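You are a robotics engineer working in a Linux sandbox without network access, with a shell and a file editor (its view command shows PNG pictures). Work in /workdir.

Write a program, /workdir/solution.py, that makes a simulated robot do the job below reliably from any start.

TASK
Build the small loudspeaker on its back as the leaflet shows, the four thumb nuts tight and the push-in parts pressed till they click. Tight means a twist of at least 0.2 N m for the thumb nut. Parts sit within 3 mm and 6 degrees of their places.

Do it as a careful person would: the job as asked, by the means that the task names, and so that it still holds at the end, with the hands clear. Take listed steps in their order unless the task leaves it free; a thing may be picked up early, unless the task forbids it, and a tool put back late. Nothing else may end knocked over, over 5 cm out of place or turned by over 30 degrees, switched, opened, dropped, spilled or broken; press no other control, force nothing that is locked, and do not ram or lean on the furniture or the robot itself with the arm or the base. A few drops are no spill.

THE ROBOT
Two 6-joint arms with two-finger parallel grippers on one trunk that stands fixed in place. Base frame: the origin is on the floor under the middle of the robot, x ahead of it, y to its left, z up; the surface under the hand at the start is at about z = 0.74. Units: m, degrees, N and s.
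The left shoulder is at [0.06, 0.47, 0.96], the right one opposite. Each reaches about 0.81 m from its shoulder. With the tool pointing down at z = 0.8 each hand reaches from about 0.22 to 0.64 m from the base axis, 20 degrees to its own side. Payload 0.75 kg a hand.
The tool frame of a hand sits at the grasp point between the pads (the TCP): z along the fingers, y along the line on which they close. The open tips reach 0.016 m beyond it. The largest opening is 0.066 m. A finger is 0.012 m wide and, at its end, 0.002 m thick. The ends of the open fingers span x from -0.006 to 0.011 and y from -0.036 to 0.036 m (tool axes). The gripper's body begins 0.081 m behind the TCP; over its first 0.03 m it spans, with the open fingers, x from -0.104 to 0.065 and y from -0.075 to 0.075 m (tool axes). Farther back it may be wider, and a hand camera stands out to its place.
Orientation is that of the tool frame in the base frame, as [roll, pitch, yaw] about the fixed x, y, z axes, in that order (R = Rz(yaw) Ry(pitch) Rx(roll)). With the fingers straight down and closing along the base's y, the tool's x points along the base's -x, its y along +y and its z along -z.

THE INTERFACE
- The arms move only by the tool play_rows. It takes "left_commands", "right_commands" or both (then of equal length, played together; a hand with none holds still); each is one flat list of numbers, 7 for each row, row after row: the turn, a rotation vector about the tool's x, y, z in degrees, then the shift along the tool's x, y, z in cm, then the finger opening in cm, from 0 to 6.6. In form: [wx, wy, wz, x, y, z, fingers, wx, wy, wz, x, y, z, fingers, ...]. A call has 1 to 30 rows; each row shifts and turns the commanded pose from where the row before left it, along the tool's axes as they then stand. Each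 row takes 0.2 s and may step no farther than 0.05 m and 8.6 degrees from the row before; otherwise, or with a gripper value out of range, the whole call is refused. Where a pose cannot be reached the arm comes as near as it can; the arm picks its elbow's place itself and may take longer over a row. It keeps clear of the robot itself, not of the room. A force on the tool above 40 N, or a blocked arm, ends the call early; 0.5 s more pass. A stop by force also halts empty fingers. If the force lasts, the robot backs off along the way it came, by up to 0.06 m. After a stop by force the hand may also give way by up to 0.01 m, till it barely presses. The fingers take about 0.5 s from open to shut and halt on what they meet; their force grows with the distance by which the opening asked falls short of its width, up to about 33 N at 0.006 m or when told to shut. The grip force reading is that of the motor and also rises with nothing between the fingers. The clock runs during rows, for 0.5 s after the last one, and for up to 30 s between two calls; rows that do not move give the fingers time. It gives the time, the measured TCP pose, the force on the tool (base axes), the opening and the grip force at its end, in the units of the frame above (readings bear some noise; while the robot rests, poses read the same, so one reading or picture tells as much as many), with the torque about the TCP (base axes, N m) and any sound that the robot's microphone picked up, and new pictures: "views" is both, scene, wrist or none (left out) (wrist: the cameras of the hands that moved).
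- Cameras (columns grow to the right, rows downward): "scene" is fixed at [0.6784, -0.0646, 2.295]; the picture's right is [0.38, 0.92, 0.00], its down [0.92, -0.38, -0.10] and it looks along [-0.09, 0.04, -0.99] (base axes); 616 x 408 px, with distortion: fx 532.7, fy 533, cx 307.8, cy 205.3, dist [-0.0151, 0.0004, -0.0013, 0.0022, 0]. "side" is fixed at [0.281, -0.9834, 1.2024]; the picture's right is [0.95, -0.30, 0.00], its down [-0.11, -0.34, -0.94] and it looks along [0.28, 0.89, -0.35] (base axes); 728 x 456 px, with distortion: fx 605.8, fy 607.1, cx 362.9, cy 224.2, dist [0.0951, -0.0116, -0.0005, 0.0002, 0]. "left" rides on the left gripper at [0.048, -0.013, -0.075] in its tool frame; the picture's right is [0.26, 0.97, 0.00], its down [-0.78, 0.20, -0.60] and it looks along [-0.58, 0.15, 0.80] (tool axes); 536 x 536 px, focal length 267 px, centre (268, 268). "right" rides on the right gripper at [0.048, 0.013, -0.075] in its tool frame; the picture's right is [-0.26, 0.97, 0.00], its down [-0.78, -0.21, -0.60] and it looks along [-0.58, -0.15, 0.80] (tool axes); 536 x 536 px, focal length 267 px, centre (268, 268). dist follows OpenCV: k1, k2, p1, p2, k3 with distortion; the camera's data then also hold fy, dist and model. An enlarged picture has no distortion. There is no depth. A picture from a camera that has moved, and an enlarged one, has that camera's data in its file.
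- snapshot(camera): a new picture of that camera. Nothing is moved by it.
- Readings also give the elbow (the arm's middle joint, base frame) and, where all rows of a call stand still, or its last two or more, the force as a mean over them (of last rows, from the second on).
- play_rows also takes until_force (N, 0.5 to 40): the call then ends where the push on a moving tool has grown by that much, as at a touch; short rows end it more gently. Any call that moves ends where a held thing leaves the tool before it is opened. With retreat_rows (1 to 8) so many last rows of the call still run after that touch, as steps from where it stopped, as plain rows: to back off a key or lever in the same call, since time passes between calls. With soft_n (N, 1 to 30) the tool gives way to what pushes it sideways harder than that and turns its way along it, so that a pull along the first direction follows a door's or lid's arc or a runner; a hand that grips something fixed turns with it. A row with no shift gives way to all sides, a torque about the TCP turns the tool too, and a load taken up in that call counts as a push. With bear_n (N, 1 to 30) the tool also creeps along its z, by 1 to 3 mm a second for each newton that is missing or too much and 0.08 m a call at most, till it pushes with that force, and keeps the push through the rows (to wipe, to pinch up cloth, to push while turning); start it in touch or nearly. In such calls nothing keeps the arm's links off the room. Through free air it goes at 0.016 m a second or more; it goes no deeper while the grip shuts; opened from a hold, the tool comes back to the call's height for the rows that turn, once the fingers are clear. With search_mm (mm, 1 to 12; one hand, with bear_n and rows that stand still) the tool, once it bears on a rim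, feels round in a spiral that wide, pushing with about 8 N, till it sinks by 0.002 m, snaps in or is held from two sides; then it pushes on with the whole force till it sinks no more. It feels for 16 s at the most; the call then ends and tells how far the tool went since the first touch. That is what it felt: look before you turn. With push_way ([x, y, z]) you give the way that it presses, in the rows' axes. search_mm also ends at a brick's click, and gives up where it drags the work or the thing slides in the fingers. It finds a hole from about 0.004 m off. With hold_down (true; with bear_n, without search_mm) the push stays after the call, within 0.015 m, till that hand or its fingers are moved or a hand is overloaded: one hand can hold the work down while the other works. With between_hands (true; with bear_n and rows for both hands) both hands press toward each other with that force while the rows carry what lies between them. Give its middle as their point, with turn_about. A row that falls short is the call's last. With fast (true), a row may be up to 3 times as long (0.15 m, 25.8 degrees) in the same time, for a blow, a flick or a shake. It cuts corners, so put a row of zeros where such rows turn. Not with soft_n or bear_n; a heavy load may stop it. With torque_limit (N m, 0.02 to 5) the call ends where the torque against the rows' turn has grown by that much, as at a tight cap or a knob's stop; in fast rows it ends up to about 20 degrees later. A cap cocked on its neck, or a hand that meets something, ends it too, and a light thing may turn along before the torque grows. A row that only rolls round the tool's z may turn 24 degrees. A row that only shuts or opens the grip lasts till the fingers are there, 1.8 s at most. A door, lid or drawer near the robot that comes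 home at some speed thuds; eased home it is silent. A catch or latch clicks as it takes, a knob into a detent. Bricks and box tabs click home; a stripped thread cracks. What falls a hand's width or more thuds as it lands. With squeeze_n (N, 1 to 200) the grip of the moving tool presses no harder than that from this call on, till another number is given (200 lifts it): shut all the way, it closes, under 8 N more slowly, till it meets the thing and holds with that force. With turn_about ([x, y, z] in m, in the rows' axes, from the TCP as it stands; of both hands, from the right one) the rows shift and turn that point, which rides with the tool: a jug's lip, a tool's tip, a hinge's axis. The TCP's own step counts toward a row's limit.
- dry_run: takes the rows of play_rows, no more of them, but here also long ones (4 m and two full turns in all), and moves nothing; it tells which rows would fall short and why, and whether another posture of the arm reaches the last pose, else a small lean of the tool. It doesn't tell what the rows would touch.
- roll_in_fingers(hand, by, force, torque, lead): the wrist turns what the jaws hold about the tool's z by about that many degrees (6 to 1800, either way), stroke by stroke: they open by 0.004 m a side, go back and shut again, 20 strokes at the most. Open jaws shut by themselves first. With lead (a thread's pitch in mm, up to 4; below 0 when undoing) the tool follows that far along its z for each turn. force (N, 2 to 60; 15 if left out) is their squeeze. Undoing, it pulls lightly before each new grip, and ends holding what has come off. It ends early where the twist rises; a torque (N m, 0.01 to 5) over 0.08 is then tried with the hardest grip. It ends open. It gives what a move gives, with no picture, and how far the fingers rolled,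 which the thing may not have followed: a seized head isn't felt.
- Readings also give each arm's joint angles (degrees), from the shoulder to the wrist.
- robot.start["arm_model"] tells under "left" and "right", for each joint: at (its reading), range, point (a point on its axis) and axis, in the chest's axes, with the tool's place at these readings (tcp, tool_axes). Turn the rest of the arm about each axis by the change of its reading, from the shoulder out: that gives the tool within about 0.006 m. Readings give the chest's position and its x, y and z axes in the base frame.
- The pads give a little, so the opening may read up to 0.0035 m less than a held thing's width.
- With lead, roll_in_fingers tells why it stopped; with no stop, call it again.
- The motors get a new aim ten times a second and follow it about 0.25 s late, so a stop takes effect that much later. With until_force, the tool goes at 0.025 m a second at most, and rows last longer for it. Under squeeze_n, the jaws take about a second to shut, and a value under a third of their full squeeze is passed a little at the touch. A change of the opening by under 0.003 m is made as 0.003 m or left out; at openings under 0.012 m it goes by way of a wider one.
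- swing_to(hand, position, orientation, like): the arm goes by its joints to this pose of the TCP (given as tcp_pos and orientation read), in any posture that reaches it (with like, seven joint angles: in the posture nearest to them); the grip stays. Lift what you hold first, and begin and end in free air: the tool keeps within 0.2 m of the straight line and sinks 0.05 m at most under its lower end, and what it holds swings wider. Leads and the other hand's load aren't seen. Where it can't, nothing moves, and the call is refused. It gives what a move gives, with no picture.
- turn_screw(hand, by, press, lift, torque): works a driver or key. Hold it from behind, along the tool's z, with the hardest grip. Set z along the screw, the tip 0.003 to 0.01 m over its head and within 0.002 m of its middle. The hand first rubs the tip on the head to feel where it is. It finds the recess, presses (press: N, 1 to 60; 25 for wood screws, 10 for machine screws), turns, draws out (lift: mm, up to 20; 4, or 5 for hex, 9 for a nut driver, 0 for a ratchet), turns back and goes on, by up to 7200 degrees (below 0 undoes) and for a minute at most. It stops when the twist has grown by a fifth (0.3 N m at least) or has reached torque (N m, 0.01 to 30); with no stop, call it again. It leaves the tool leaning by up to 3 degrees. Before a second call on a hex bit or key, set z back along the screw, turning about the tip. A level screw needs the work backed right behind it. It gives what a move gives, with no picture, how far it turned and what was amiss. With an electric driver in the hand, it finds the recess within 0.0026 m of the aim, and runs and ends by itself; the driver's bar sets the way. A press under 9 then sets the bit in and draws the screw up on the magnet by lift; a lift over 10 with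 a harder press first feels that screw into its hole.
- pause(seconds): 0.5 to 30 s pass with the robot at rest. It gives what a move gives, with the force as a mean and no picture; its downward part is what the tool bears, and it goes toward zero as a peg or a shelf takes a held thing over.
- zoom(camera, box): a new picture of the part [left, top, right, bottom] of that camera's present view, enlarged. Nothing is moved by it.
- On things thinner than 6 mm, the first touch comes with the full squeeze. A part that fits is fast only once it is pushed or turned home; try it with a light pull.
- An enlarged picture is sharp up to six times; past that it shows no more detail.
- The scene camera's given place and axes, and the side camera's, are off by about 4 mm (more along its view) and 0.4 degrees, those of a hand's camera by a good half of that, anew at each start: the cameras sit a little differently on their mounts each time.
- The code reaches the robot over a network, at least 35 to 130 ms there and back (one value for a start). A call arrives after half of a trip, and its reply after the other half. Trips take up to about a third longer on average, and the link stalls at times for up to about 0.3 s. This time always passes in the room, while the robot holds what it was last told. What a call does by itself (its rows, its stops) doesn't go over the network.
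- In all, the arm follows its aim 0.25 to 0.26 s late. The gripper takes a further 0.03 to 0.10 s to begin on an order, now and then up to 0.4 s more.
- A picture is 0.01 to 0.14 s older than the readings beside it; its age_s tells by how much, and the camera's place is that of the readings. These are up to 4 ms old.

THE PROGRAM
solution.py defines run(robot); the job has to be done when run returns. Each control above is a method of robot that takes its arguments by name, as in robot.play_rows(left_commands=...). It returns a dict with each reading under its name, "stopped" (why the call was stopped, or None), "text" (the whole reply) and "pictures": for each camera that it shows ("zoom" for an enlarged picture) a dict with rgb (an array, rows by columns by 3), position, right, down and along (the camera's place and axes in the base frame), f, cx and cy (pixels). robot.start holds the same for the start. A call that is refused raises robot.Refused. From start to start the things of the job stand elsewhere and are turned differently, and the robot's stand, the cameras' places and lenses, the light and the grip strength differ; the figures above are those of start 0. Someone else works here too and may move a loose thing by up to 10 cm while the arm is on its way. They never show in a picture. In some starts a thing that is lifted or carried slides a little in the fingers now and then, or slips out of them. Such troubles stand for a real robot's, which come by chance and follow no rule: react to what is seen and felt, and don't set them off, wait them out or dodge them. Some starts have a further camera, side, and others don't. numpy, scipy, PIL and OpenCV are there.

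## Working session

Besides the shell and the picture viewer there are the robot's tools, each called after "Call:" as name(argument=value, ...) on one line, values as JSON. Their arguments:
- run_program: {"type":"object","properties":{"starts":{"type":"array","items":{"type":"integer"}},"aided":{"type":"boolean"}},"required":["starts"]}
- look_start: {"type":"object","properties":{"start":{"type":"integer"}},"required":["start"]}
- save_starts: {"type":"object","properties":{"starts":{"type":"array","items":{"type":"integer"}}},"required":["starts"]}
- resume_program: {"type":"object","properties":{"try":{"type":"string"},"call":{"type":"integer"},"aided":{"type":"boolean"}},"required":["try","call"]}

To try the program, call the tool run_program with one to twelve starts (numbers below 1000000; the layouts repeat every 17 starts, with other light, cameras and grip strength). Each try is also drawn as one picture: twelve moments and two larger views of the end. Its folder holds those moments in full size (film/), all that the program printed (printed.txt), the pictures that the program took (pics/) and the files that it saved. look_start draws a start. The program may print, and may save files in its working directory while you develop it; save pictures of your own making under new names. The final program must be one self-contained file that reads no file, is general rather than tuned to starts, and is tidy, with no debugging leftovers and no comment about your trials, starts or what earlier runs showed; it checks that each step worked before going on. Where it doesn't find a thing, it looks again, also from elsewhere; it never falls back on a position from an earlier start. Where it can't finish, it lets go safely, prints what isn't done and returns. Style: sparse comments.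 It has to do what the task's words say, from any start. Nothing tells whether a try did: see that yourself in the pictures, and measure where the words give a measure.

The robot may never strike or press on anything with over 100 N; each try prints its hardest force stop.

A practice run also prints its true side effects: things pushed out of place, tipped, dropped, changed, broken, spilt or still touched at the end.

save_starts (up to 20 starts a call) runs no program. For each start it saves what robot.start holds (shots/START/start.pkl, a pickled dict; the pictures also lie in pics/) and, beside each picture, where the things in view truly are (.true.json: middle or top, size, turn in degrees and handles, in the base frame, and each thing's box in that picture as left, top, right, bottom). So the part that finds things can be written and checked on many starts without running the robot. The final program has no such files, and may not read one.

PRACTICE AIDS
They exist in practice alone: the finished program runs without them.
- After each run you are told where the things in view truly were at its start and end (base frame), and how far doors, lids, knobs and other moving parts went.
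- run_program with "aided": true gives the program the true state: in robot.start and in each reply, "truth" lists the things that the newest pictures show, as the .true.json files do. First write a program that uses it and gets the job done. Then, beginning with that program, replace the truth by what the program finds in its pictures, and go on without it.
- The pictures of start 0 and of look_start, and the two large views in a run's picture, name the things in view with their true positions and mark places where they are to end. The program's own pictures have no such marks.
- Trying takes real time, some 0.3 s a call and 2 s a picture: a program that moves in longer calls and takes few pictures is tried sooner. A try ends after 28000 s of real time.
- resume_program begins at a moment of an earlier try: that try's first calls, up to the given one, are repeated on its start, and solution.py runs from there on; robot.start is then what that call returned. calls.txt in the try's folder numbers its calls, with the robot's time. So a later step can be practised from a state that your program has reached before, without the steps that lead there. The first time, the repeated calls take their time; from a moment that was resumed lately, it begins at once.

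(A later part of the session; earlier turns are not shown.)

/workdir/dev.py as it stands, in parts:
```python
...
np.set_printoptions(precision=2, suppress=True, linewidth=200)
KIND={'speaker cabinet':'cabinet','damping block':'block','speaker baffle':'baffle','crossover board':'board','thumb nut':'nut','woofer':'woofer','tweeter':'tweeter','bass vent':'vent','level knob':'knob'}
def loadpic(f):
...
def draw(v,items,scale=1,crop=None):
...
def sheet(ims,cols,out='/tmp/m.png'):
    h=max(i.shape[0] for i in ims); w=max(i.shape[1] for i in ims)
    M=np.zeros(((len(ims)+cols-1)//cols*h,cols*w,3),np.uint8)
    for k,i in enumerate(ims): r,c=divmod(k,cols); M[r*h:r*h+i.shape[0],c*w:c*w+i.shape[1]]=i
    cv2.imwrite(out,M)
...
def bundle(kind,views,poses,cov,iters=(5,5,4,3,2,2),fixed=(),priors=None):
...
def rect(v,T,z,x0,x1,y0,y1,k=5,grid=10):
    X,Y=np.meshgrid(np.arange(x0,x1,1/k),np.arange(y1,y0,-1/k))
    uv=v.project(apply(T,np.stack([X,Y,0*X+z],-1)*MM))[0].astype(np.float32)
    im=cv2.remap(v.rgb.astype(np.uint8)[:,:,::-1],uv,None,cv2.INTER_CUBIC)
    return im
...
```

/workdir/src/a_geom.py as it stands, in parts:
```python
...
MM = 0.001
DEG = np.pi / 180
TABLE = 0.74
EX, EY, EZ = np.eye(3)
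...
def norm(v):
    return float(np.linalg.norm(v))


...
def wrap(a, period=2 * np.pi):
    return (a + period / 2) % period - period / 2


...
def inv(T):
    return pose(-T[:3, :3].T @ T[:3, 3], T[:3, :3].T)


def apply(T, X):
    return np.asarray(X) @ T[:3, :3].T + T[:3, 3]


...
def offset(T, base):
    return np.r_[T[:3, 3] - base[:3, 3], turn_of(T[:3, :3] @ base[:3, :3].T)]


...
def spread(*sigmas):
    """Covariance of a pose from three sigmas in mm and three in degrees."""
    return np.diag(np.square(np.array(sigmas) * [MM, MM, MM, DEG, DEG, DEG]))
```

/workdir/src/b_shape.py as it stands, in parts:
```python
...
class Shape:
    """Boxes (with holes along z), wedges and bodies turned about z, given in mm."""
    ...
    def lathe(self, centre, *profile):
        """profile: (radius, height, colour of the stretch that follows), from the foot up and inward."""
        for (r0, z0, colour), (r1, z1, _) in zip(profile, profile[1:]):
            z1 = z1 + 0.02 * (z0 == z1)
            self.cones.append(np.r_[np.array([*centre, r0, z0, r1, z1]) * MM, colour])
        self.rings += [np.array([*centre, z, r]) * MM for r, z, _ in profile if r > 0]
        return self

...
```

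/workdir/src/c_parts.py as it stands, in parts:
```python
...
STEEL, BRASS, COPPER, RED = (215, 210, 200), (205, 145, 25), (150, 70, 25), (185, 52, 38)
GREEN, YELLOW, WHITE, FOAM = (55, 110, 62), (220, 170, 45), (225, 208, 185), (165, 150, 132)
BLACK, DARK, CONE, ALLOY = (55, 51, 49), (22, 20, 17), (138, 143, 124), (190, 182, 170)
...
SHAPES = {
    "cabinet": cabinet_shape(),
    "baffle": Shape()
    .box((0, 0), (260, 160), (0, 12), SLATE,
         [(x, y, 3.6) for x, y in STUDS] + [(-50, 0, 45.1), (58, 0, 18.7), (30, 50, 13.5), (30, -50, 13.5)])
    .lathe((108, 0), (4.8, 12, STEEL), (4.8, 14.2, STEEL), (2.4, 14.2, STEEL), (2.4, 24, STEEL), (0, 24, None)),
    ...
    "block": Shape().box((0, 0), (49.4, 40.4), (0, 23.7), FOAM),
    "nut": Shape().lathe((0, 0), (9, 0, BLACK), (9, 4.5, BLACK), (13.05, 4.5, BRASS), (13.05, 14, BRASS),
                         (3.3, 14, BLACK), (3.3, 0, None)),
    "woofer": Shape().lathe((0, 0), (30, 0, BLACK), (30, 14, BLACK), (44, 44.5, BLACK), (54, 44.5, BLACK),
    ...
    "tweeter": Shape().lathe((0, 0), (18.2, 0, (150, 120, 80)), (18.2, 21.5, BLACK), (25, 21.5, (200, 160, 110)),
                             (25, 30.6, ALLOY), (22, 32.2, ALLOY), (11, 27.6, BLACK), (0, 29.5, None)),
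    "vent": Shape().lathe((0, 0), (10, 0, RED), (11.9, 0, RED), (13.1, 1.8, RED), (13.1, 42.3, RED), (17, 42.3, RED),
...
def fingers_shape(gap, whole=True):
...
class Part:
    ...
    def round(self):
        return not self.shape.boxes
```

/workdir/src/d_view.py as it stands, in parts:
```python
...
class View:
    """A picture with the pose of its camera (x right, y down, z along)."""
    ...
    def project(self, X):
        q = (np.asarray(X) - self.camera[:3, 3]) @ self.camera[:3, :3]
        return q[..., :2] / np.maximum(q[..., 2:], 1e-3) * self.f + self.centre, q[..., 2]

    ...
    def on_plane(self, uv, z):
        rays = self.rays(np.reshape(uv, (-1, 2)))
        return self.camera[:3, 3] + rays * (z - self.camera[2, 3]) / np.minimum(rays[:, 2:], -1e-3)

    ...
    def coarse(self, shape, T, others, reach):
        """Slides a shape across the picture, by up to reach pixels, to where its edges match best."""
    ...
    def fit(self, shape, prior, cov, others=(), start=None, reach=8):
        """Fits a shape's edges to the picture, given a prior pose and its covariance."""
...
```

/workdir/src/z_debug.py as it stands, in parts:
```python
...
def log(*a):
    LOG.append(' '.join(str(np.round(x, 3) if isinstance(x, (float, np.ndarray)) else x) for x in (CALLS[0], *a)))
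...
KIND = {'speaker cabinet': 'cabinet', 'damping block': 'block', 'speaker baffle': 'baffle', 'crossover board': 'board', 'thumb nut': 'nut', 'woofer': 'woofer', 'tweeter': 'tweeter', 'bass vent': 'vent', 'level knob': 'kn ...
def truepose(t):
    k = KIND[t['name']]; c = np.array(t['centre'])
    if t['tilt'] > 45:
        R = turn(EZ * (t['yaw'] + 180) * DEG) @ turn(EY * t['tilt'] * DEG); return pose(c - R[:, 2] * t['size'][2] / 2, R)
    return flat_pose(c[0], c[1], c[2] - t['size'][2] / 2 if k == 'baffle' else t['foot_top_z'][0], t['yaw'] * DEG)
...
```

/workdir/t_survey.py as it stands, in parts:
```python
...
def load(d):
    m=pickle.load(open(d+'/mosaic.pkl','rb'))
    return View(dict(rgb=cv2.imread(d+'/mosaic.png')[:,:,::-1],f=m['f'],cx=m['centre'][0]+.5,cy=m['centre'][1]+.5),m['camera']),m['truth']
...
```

View /tmp/m.png

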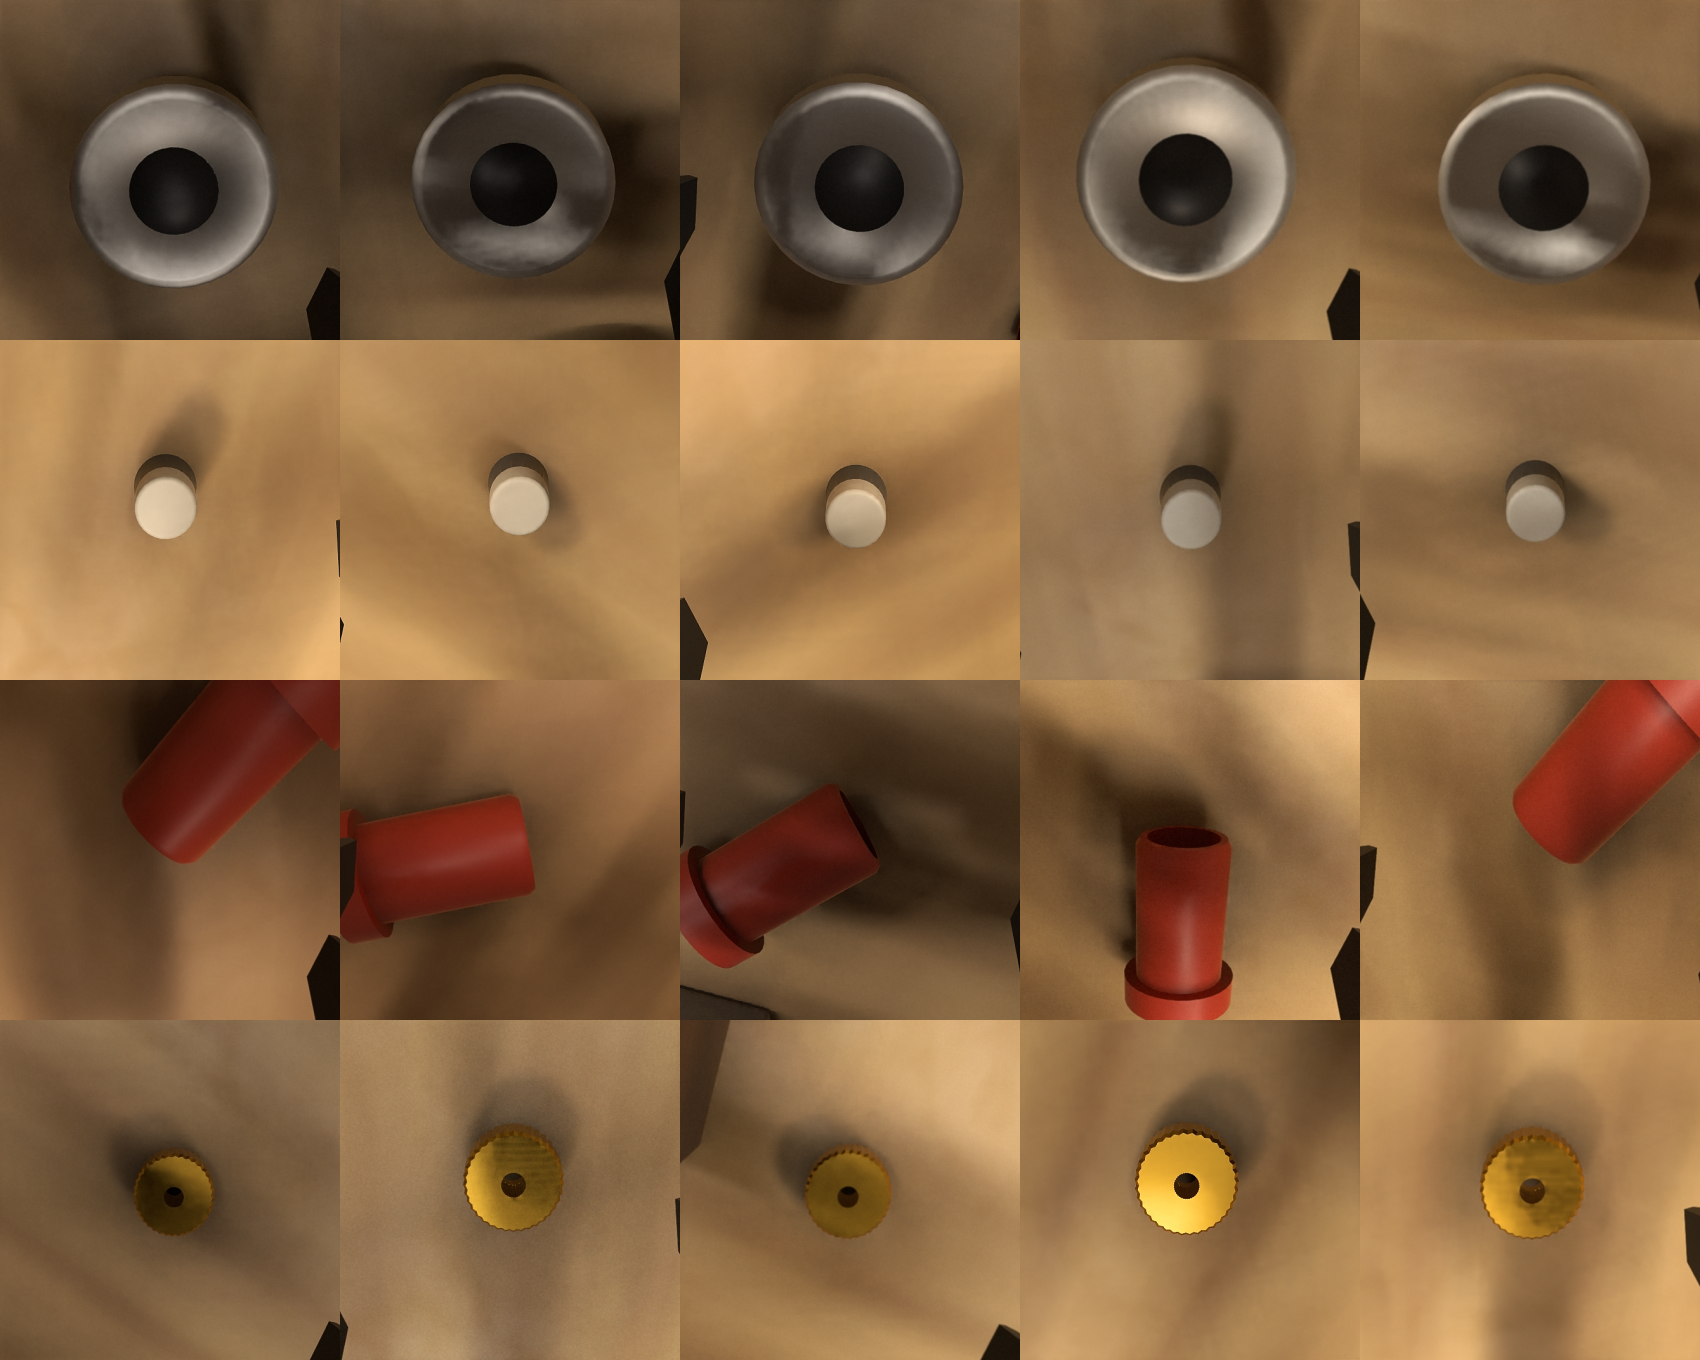

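```bash
cd /workdir && cat > t21.py <<'EOF'
exec(open('/workdir/dev.py').read())
log_fit=lambda *a:None
D=pickle.load(open('/tmp/close.pkl','rb'))
PAR={'tweeter':dict(ro=25,zo=30.6,zl=21.5,rd=11,zd=27.6),'knob':dict(r0=8.6,r1=7.9,z1=10.9,r2=7.6,z2=19),'nut':dict(r=13.05,z=14,zl=4.5,rh=3.3),
 'vent':dict(ri=10,rt=13.1,rf=17,zf=42.3,zt=51.4)}
def make(kind,p):
    g=type('o',(),p)
    if kind=='tweeter': s=Shape().lathe((0,0),(18.2,0,(150,120,80)),(18.2,g.zl,BLACK),(g.ro,g.zl,(200,160,110)),(g.ro,g.zo,ALLOY),(22,32.2,ALLOY),(g.rd,g.zd,BLACK),(0,29.5,None))
    if kind=='knob': s=Shape().lathe((0,0),(g.r0,0,(95,78,60)),(g.r1,g.z1,WHITE),(g.r2,g.z2,WHITE),(0,g.z2,None))
    if kind=='nut': s=Shape().lathe((0,0),(9,0,BLACK),(9,g.zl,BLACK),(g.r,g.zl,BRASS),(g.r,g.z,BRASS),(g.rh,g.z,BLACK),(g.rh,0,None))
    if kind=='vent': s=Shape().lathe((0,0),(g.ri,0,RED),(11.9,0,RED),(g.rt,1.8,RED),(g.rt,g.zf,RED),(g.rf,g.zf,RED),(g.rf,g.zt,RED),(13.9,g.zt,(90,20,12)),(g.ri,0,None))
    SHAPES[kind]=s
    return s
ims=[]
for kind in sys.argv[1:]:
    L=[c for c in D if c['kind']==kind]; V=[]
    for c in L:
        v=View(c['pic'],c['camera']); v.fingers=[(fingers_shape(c['gap']),c['tool'])]; v.zoom=2; V.append(v)
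    poses=[]
    for v,c in zip(V,L):
        T=v.coarse(SHAPES[kind],c['pose'],(),30)[0]
        poses.append(v.fit(SHAPES[kind],c['pose'],spread(4,4,.3,.3,.3,3),start=T).pose)
    par=bundle(kind,V,poses,spread(4,4,.3,.3,.3,3),priors=[c['pose'] for c in L])
    print(np.array([offset(T,c['pose'])[:3]*1000 for T,c in zip(poses,L)]).T)
    s=make(kind,par)
    for v,T in list(zip(V,poses))[::max(1,len(V)//4)][:4]: ims.append(draw(v,[(s,T,())],2,crop=420))
sheet(ims,4)
EOF
python3 t21.py tweeter knob nut vent
```

```text
tweeter q 0.7 ro=26.39, zo=25.05, zl=24.65, rd=11.54, zd=21.83
[[-0.6   0.96 -2.53 -1.47  0.98 -2.28 -4.01 -0.87 -4.08]
 [-2.59  0.69  1.2   0.65  3.39  4.99  0.77  3.34  5.59]
 [-0.13  0.12 -0.1  -0.16 -0.12 -0.12  0.29  0.14  0.2 ]]
knob q 0.98 r0=8.63, r1=7.92, z1=10.60, r2=7.60, z2=18.59
[[-1.95 -2.91 -1.38 -0.32 -1.28 -2.1 ]
 [ 1.14  0.14 -0.13 -0.85  0.49 -0.73]
 [-0.14 -0.16 -0.09  0.23  0.26  0.18]]
nut q 0.63 r=13.03, z=15.65, zl=4.53, rh=3.23
[[-1.   -1.31 -2.83  0.25  0.11  2.   -1.55 -0.55 -0.81 -1.89 -2.89 -0.16  0.11  2.4   1.59 -1.36 -2.83 -1.67]
 [-1.59  0.3  -0.42  2.2   0.32  1.    0.57  0.03  1.31  1.01 -1.28 -1.34  0.13  0.12  2.24  2.13  1.39  0.21]
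 [ 0.07  0.07  0.04 -0.04  0.06  0.06  0.03 -0.11 -0.09  0.11  0.06  0.06 -0.01  0.01 -0.02  0.01  0.05  0.04]]
vent q 0.88 ri=10.22, rt=13.10, rf=17.07, zf=42.50, zt=51.64
[[-3.45 -4.47 -5.08 -0.07 -1.54 -2.11 -2.56 -3.37 -3.87 -3.03 -2.31 -1.55]
 [ 1.51  2.77  0.97 -0.3   1.32 -0.16  0.35  1.38  0.33  1.06  0.27  1.09]
 [ 0.85  0.32  0.65 -0.11 -0.36 -0.02  0.18  0.21  0.14 -0.47 -0.28 -0.15]]
```

View /tmp/m.png

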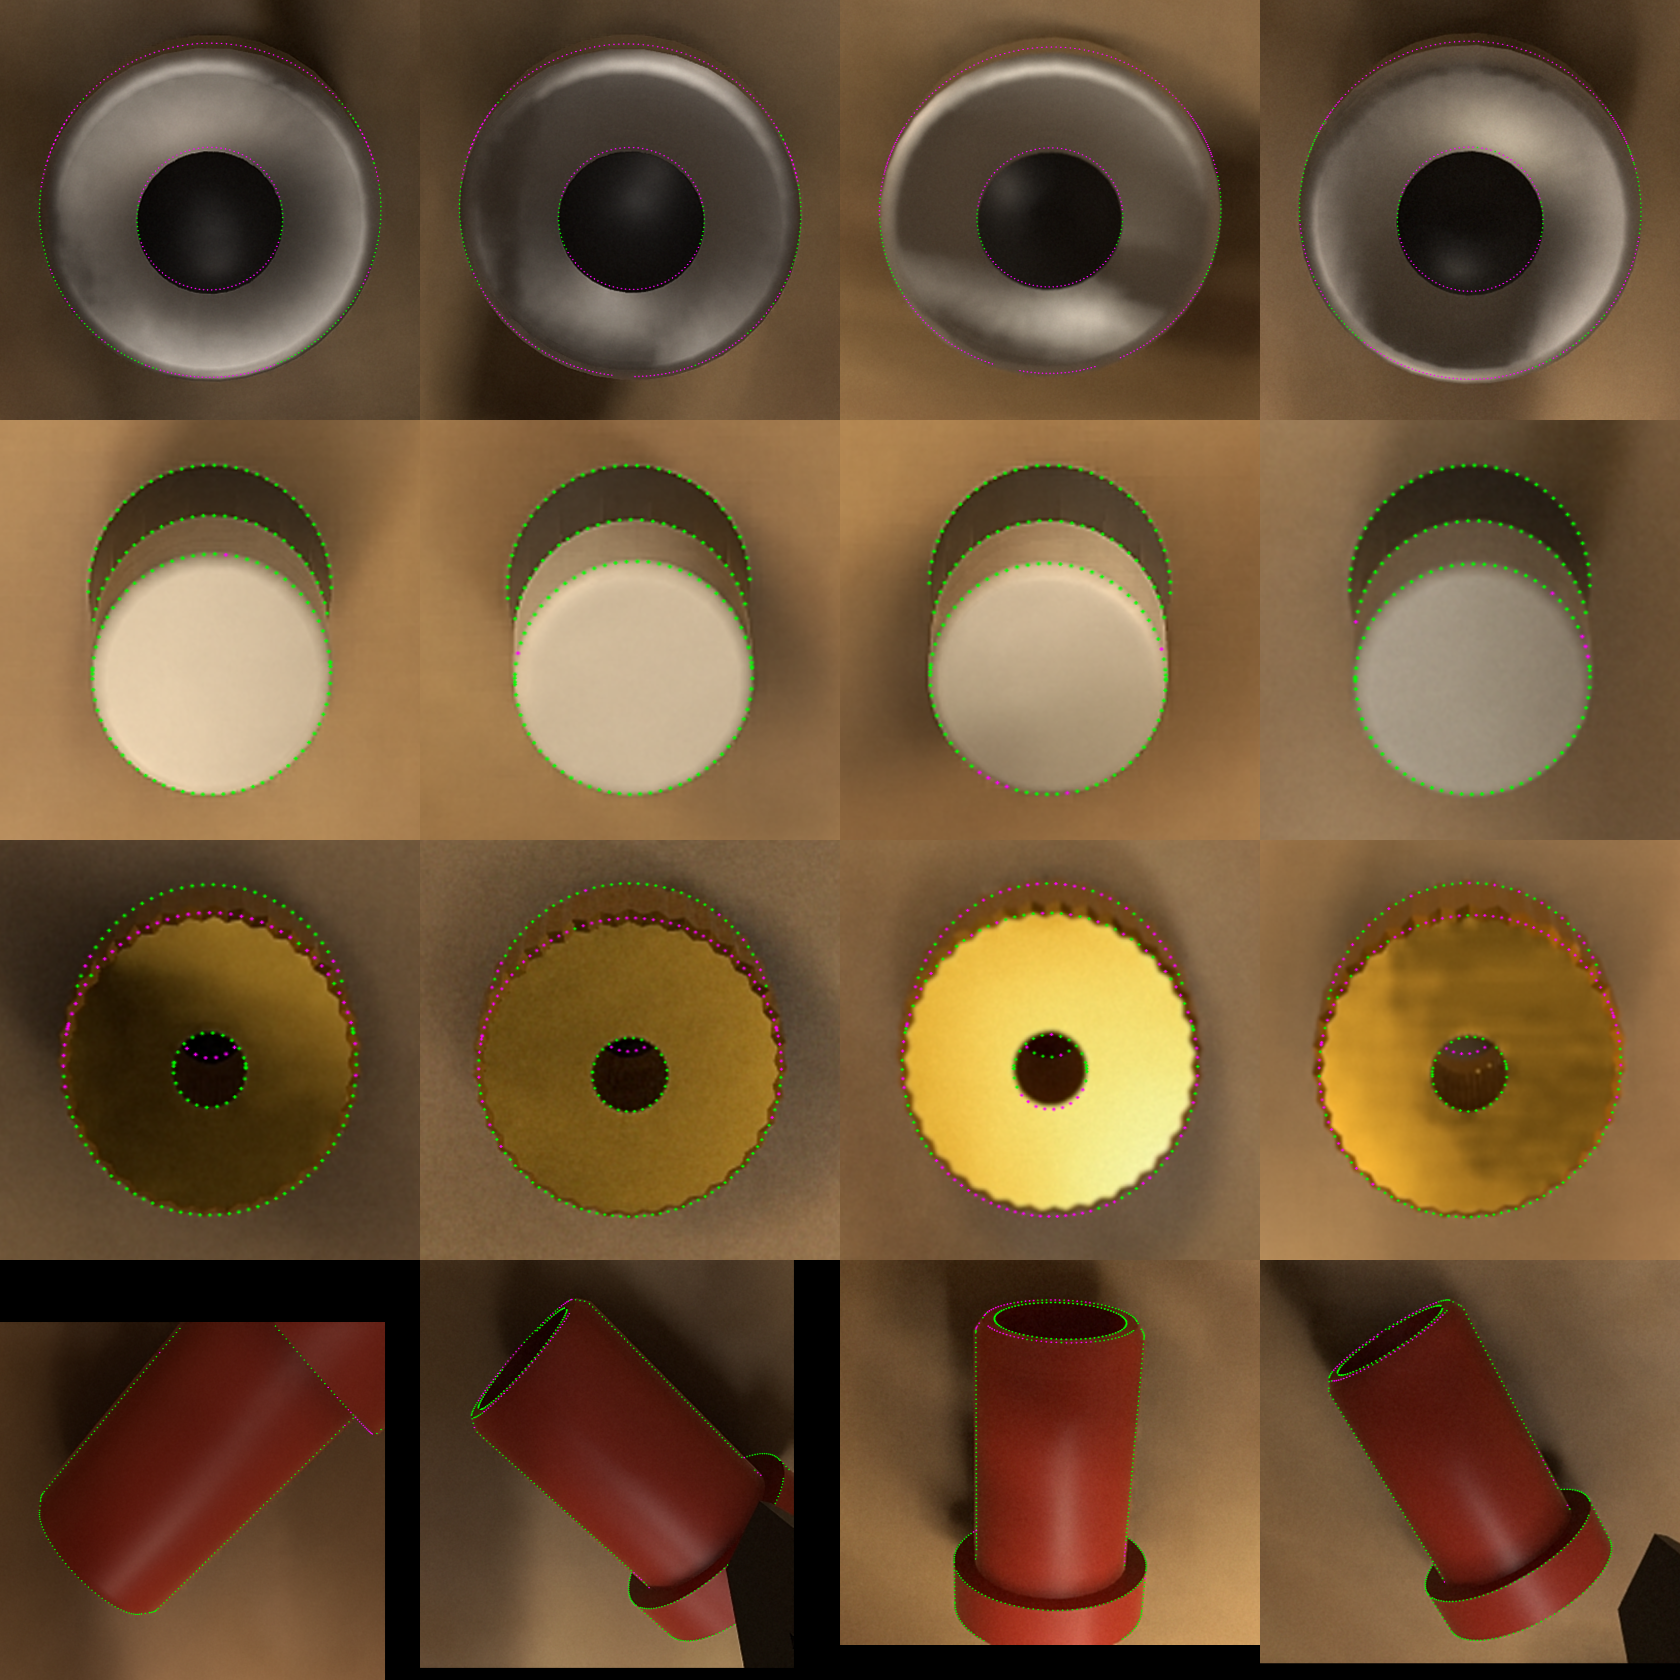

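```bash
cd /workdir && cat > t22.py <<'EOF'
exec(open('/workdir/dev.py').read())
from scipy.optimize import least_squares
D=[c for c in pickle.load(open('/tmp/close.pkl','rb')) if c['kind']=='tweeter']
print([t for t in pickle.load(open('runs/019_start19/mosaic.pkl','rb'))['truth'] if t['name'] in('tweeter','level knob','thumb nut')][:6])
def edge(v,c0,r0,r1,fun):
    a=np.linspace(0,2*np.pi,120,endpoint=False); s=np.arange(r0,r1,.25); d=np.c_[np.cos(a),np.sin(a)]
    at=(c0+d[:,None]*s[None,:,None]).astype(np.float32); p=cv2.remap(cv2.GaussianBlur(v.rgb,(0,0),1.2),at,None,cv2.INTER_LINEAR)
    g=fun(p); g=g[:,8:]-g[:,:-8]; k=g.argmax(1); return c0+d*s[k+4][:,None]
ims=[]
for i in range(0,9,3):
    E=[];O=[];V=[]
    for c in D[i:i+3]:
        v=View(c['pic'],c['camera']); V.append(v); c0=v.project(c['pose'][:3,3]+EZ*.028)[0]; k=v.f/norm(c['pose'][:3,3]+EZ*.028-v.camera[:3,3])*MM
        for _ in range(3):
            e=edge(v,c0,6*k,15*k,lambda p:np.log(p.sum(2)+30)); c0=np.array(cv2.fitEllipse(np.float32(e))[0])
        E.append(e); O.append(edge(v,c0,21*k,28*k,lambda p:np.log((p[...,0]+5)/(p[...,2]+5))))
    for nm,EE,r in(('dome',E,.011),('rim',O,.025)):
        def res(x): return np.concatenate([np.linalg.norm(v.on_plane(e,x[2])[:,:2]-x[:2],axis=1)-x[3] for v,e in zip(V,EE)])*1000
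        s=least_squares(res,np.r_[D[i]['pose'][:2,3],TABLE+.028,r],loss='cauchy',f_scale=.3,x_scale=.001)
        print(nm,(s.x-np.r_[D[i]['pose'][:3,3],0])*1000,np.median(np.abs(s.fun)))
    for v,e,o in zip(V,E,O):
        im=(255*(v.rgb[:,:,::-1]/255)**.6).astype(np.uint8).copy()
        for p in np.vstack([e,o]): cv2.circle(im,tuple(np.int32(p)),1,(0,255,0),-1)
        ims.append(im[80:460,80:460])
        # per view: dome relative to a rim of r=25
        def res(x): return np.r_[np.linalg.norm(v.on_plane(o,TABLE+.031)[:,:2]-x[:2],axis=1)-x[2],np.linalg.norm(v.on_plane(e,x[3])[:,:2]-x[:2],axis=1)-x[4]]*1000
        s=least_squares(res,np.r_[D[i]['pose'][:2,3],.025,TABLE+.028,.011],loss='cauchy',f_scale=.3,x_scale=.001); print('   ',(s.x[2:]-(0,TABLE,0))*1000)
sheet(ims,5)
EOF
python3 t22.py
```

```text
[{'name': 'thumb nut', 'centre': [0.405, 0.064, 0.747], 'size': [0.027, 0.027, 0.014], 'yaw': 64.0, 'tilt': 0, 'foot_top_z': [0.74, 0.754]}, {'name': 'thumb nut', 'centre': [0.407, -0.102, 0.747], 'size': [0.027, 0.027, 0.014], 'yaw': 131.0, 'tilt': 0, 'foot_top_z': [0.74, 0.754]}, {'name': 'thumb nut', 'centre': [0.515, -0.053, 0.747], 'size': [0.027, 0.027, 0.014], 'yaw': -22.0, 'tilt': 0, 'foot_top_z': [0.74, 0.754]}, {'name': 'thumb nut', 'centre': [0.372, -0.218, 0.747], 'size': [0.027, 0.027, 0.014], 'yaw': -135.0, 'tilt': 0, 'foot_top_z': [0.74, 0.754]}, {'name': 'tweeter', 'centre': [0.521, 0.338, 0.756], 'size': [0.05, 0.05, 0.032], 'yaw': 14.0, 'tilt': 0, 'foot_top_z': [0.74, 0.772]}, {'name': 'level knob', 'centre': [0.685, 0.154, 0.749], 'size': [0.017, 0.017, 0.019], 'yaw': 3.0, 'tilt': 0, 'foot_top_z': [0.74, 0.759]}]
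dome [-0.09 -0.88 28.35 10.92] 0.690422950212823
rim [-0.9   0.52 31.37 25.13] 0.6827468132587812
    [25.13 28.22 10.92]
    [25.22 27.88 10.97]
    [25.08 27.91 10.94]
dome [-1.33  2.69 29.24 10.71] 0.054834172907042115
rim [-1.26  2.78 32.35 24.77] 0.0960854229218773
    [24.91 27.74 10.83]
    [25.12 27.71 10.85]
    [25.06 27.69 10.84]
dome [-3.35  2.67 29.87 10.86] 0.29843026160713926
rim [-3.34  2.66 33.26 24.96] 0.3445561134872883
    [25.18 27.27 11.08]
    [25.48 27.62 11.05]
    [25.44 27.63 11.04]
```

View /tmp/m.png

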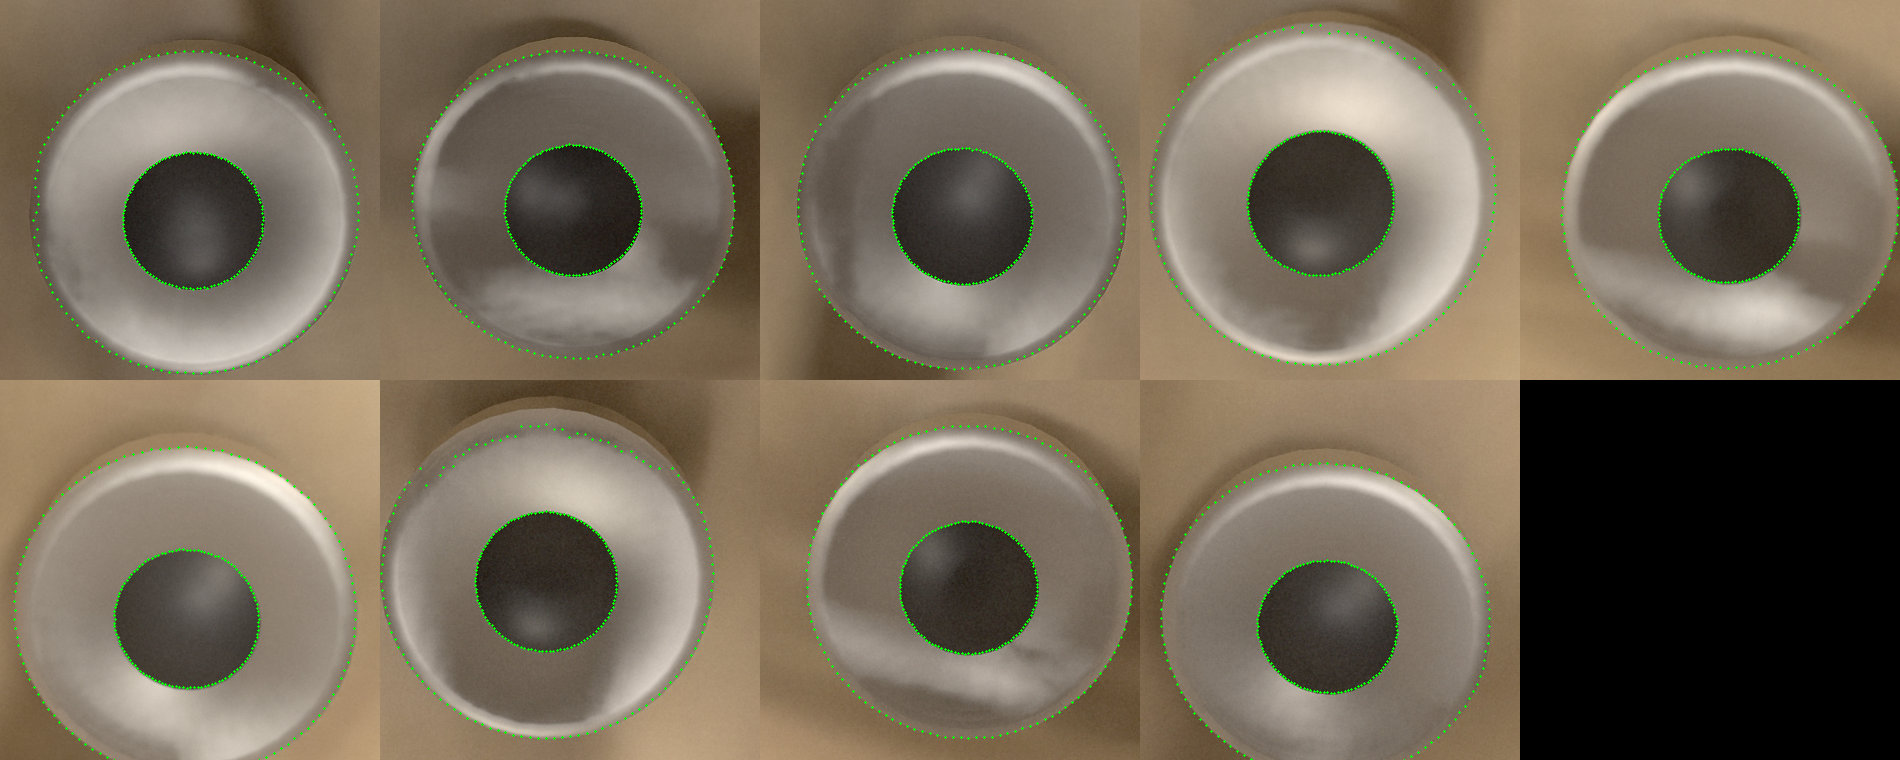

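```bash
cd /workdir && python3 - <<'EOF'
import re
s=open('src/c_parts.py').read()
s=s.replace("(25, 30.6, ALLOY), (22, 32.2, ALLOY), (11, 27.6, BLACK), (0, 29.5, None))","(25, 31, ALLOY), (22.5, 32, ALLOY), (10.75, 27.8, BLACK), (0, 29.5, None))")
s=s.replace("(13.05, 4.5, BRASS), (13.05, 14, BRASS),\n                         (3.3, 14, BLACK), (3.3, 0, None))","(13.05, 4.5, BRASS), (12.8, 14, BRASS),\n                         (3.25, 14, BLACK), (3.25, 0, None))")
open('src/c_parts.py','w').write(s)
EOF
cat > t23.py <<'EOF'
exec(open('/workdir/t_survey.py').read().split("def one")[0])
ims=[]
for d in sorted(glob.glob('runs/019*')+glob.glob('runs/020*')):
    v,truth=load(d)
    L=[t for t in truth if t['name']=='thumb nut']
    for t in (L+L)[:4]+[t for t in truth if t['name']=='level knob']:
        u=v.project(np.array(t['centre']))[0].astype(int)
        ims.append(cv2.resize(v.rgb[u[1]-35:u[1]+35,u[0]-35:u[0]+35,::-1].astype(np.uint8),None,fx=1.7,fy=1.7))
sheet(ims,15)
EOF
python3 t23.py
```

```text
(no output)
```

View /tmp/m.png

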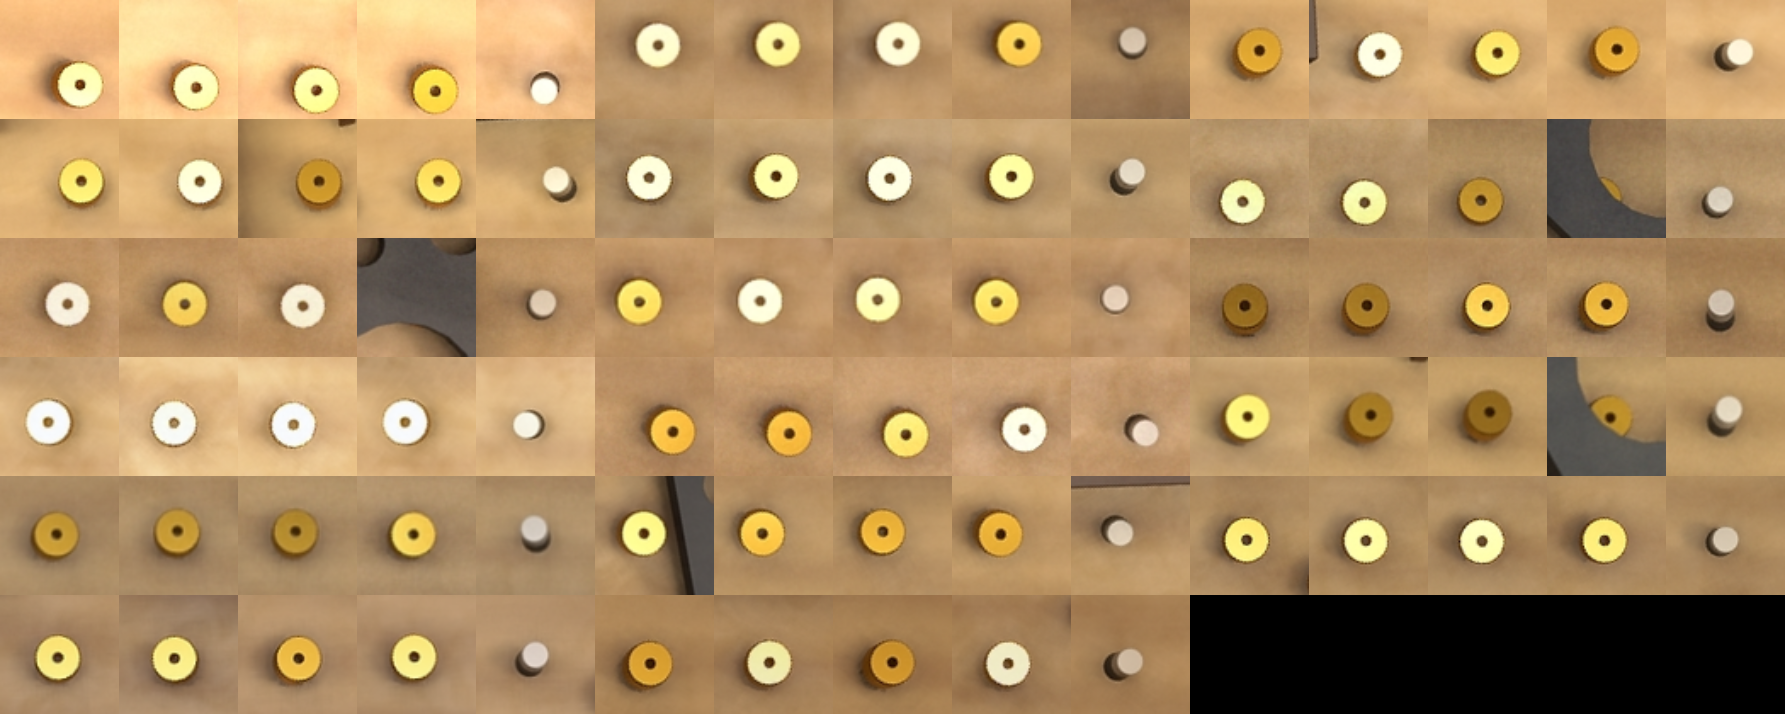

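```bash
cd /workdir && cat > t24.py <<'EOF'
exec(open('/workdir/t_survey.py').read().split("def one")[0])
ims=[]
for d in sorted(glob.glob('runs/019*')+glob.glob('runs/020*')):
    v,truth=load(d)
    b=[t for t in truth if t['name']=='speaker baffle'][0]; B=truepose(b)
    L=[t for t in truth if t['name'] not in KIND]
    for t in L:
        if 'rest' in t['name']: print(d[-2:],t['size'],t['foot_top_z'],'rel',(apply(inv(B),t['centre'])*1000).round(),round(wrap((t['yaw']-b['yaw'])*DEG,np.pi)/DEG),'tilt',b['tilt'],b['foot_top_z'])
    print('   ',[t['name'] for t in L])
    ims.append(rect(v,B,6,-200,200,-150,150,k=.9))
sheet(ims,5)
EOF
python3 t24.py; grep -n "descend miss\|GRIP\|INSTALL\|RELAY" runs/018_start9/log.txt | tail -22;  grep -n "descend miss\|GRIP\|INSTALL\|RELAY" runs/011_start14/log.txt | tail -22
```

```text
    []
    []
    []
    []
    []
    []
    []
    []
    []
    []
    []
    []
    []
    []
    []
    []
    []
16:280 INSTALL tweeter left [0.646 0.457 0.74 ]
23:286 descend miss [0.8 0.4 2.1] [0.1 -0.3 0.0] lead [-0.  -0.3 -0.1 -0.3 -0.3 -0. ]
26:288 descend miss [0.1 -0.6 -0.1] [-0.1 -0.0 -0.2] lead [-0.  -0.3 -0.1 -0.2 -0.2 -0.2]
28:289 GRIP tweeter gap 48.4 width 50.0
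46:297 descend miss [0.7 -0.5 0.4] [0.0 0.1 0.1] lead [-0.1 -0.4  0.3 -0.1 -0.5 -0.2]
55:299 descend miss [-0.1 -0.1 0.8] [-0.3 -0.0 -0.1] lead [-0.1 -0.2  0.1 -0.  -0.2 -0.3]
63:301 descend miss [-1.0 0.1 -1.1] [0.0 0.0 0.2] lead [-0.1 -0.3 -0.   0.  -0.1 -0.2]
82:310 RELAY woofer left tilt 35.0 pen 0.0 [0.605 0.044 0.74 ] [0.485 0.205 0.74 ] [0. 0. 1.]
87:314 descend miss [0.1 0.5 -2.1] [0.3 0.3 0.0] lead [-0.1 -0.6  0.4 -0.1 -0.6 -0.2]
90:316 descend miss [-0.9 0.3 0.0] [-0.1 0.0 -0.0] lead [-0.1 -0.3 -0.1  0.  -0.3 -0.2]
92:317 GRIP woofer gap 21.3 width 21.6
123:324 RELAY knob right tilt -47.0 pen 0.0 [ 0.614 -0.107  0.74 ] [0.485 0.1   0.74 ] [0. 0. 1.]
153:326 RELAY vent left tilt 0.0 pen 2 [0.337 0.207 0.753] [0.35  0.28  0.753] [-0.468 -0.88   0.087]
159:331 descend miss [1.1 -2.1 2.8] [-0.4 -0.5 -0.1] lead [ 0.  -0.   0.  -0.2 -0.2 -0. ]
89:56 descend miss [-0.4 0.1 -2.2] [0.3 0.2 -0.1] lead [-0.1 -0.3 -0.1 -0.2 -0.1 -0. ]
93:58 descend miss [-0.1 -0.4 0.1] [-0.2 0.2 0.1] lead [-0.1 -0.4  0.1 -0.1 -0.5  0.1]
95:59 GRIP cabinet gap 11.8 width 11.6
111:70 descend miss [-1.3 1.4 -4.8] [0.4 0.5 0.1] lead [-0.1 -0.3  0.1 -0.1 -0.3 -0.1]
115:72 descend miss [-0.6 -0.2 -0.5] [0.2 0.0 -0.1] lead [-0.  -0.4  0.3 -0.2 -0.5 -0.1]
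117:73 GRIP cabinet gap 11.8 width 11.6
129:80 INSTALL board left [0.479 0.194 0.74 ]
133:83 descend miss [0.5 0.1 0.7] [-0.2 -0.2 0.1] lead [-0.1 -0.2  0.  -0.1 -0.1 -0.2]
136:85 descend miss [-0.9 -0.3 0.1] [0.1 -0.2 -0.2] lead [ 0.1 -0.  -0.3 -0.4  0.2  0. ]
138:86 GRIP board gap 30.7 width 29.4
152:93 descend miss [-0.0 1.2 -2.3] [0.3 0.4 0.2] lead [-0.1 -0.4 -0.2 -0.1 -0.1 -0.1]
160:95 descend miss [0.5 -0.8 0.9] [0.1 -0.1 -0.1] lead [-0.  -0.5  0.3 -0.2 -0.5 -0.1]
168:97 descend miss [-0.1 1.2 -2.1] [0.0 0.2 0.1] lead [-0.2 -0.6 -0.  -0.  -0.2 -0.2]
176:99 descend miss [0.0 0.0 -0.2] [0.0 -0.2 -0.3] lead [-0.1 -0.5 -0.2 -0.3 -0.1 -0.4]
184:101 descend miss [-0.3 -0.5 1.1] [-0.2 0.1 0.4] lead [-0.1 -0.4 -0.2 -0.1  0.  -0.1]
202:109 INSTALL block left [0.511 0.302 0.74 ]
208:114 descend miss [1.6 -0.1 2.7] [-0.1 -0.3 -0.2] lead [-0.1 -0.1 -0.  -0.1 -0.  -0.3]
211:116 descend miss [0.1 -0.1 -0.6] [0.2 0.3 0.1] lead [-0.1 -0.4  0.4 -0.2 -0.5 -0.1]
213:117 GRIP block gap 49.6 width 49.4
228:124 descend miss [-0.4 -0.0 1.4] [-0.5 -0.2 0.1] lead [-0.1  0.  -0.1 -0.1 -0.  -0.2]
248:131 INSTALL block left [0.613 0.295 0.74 ]
253:135 descend miss [-1.2 0.6 -3.7] [0.2 0.2 -0.1] lead [-0.1 -0.1 -0.6 -0.2  0.4 -0.2]
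```

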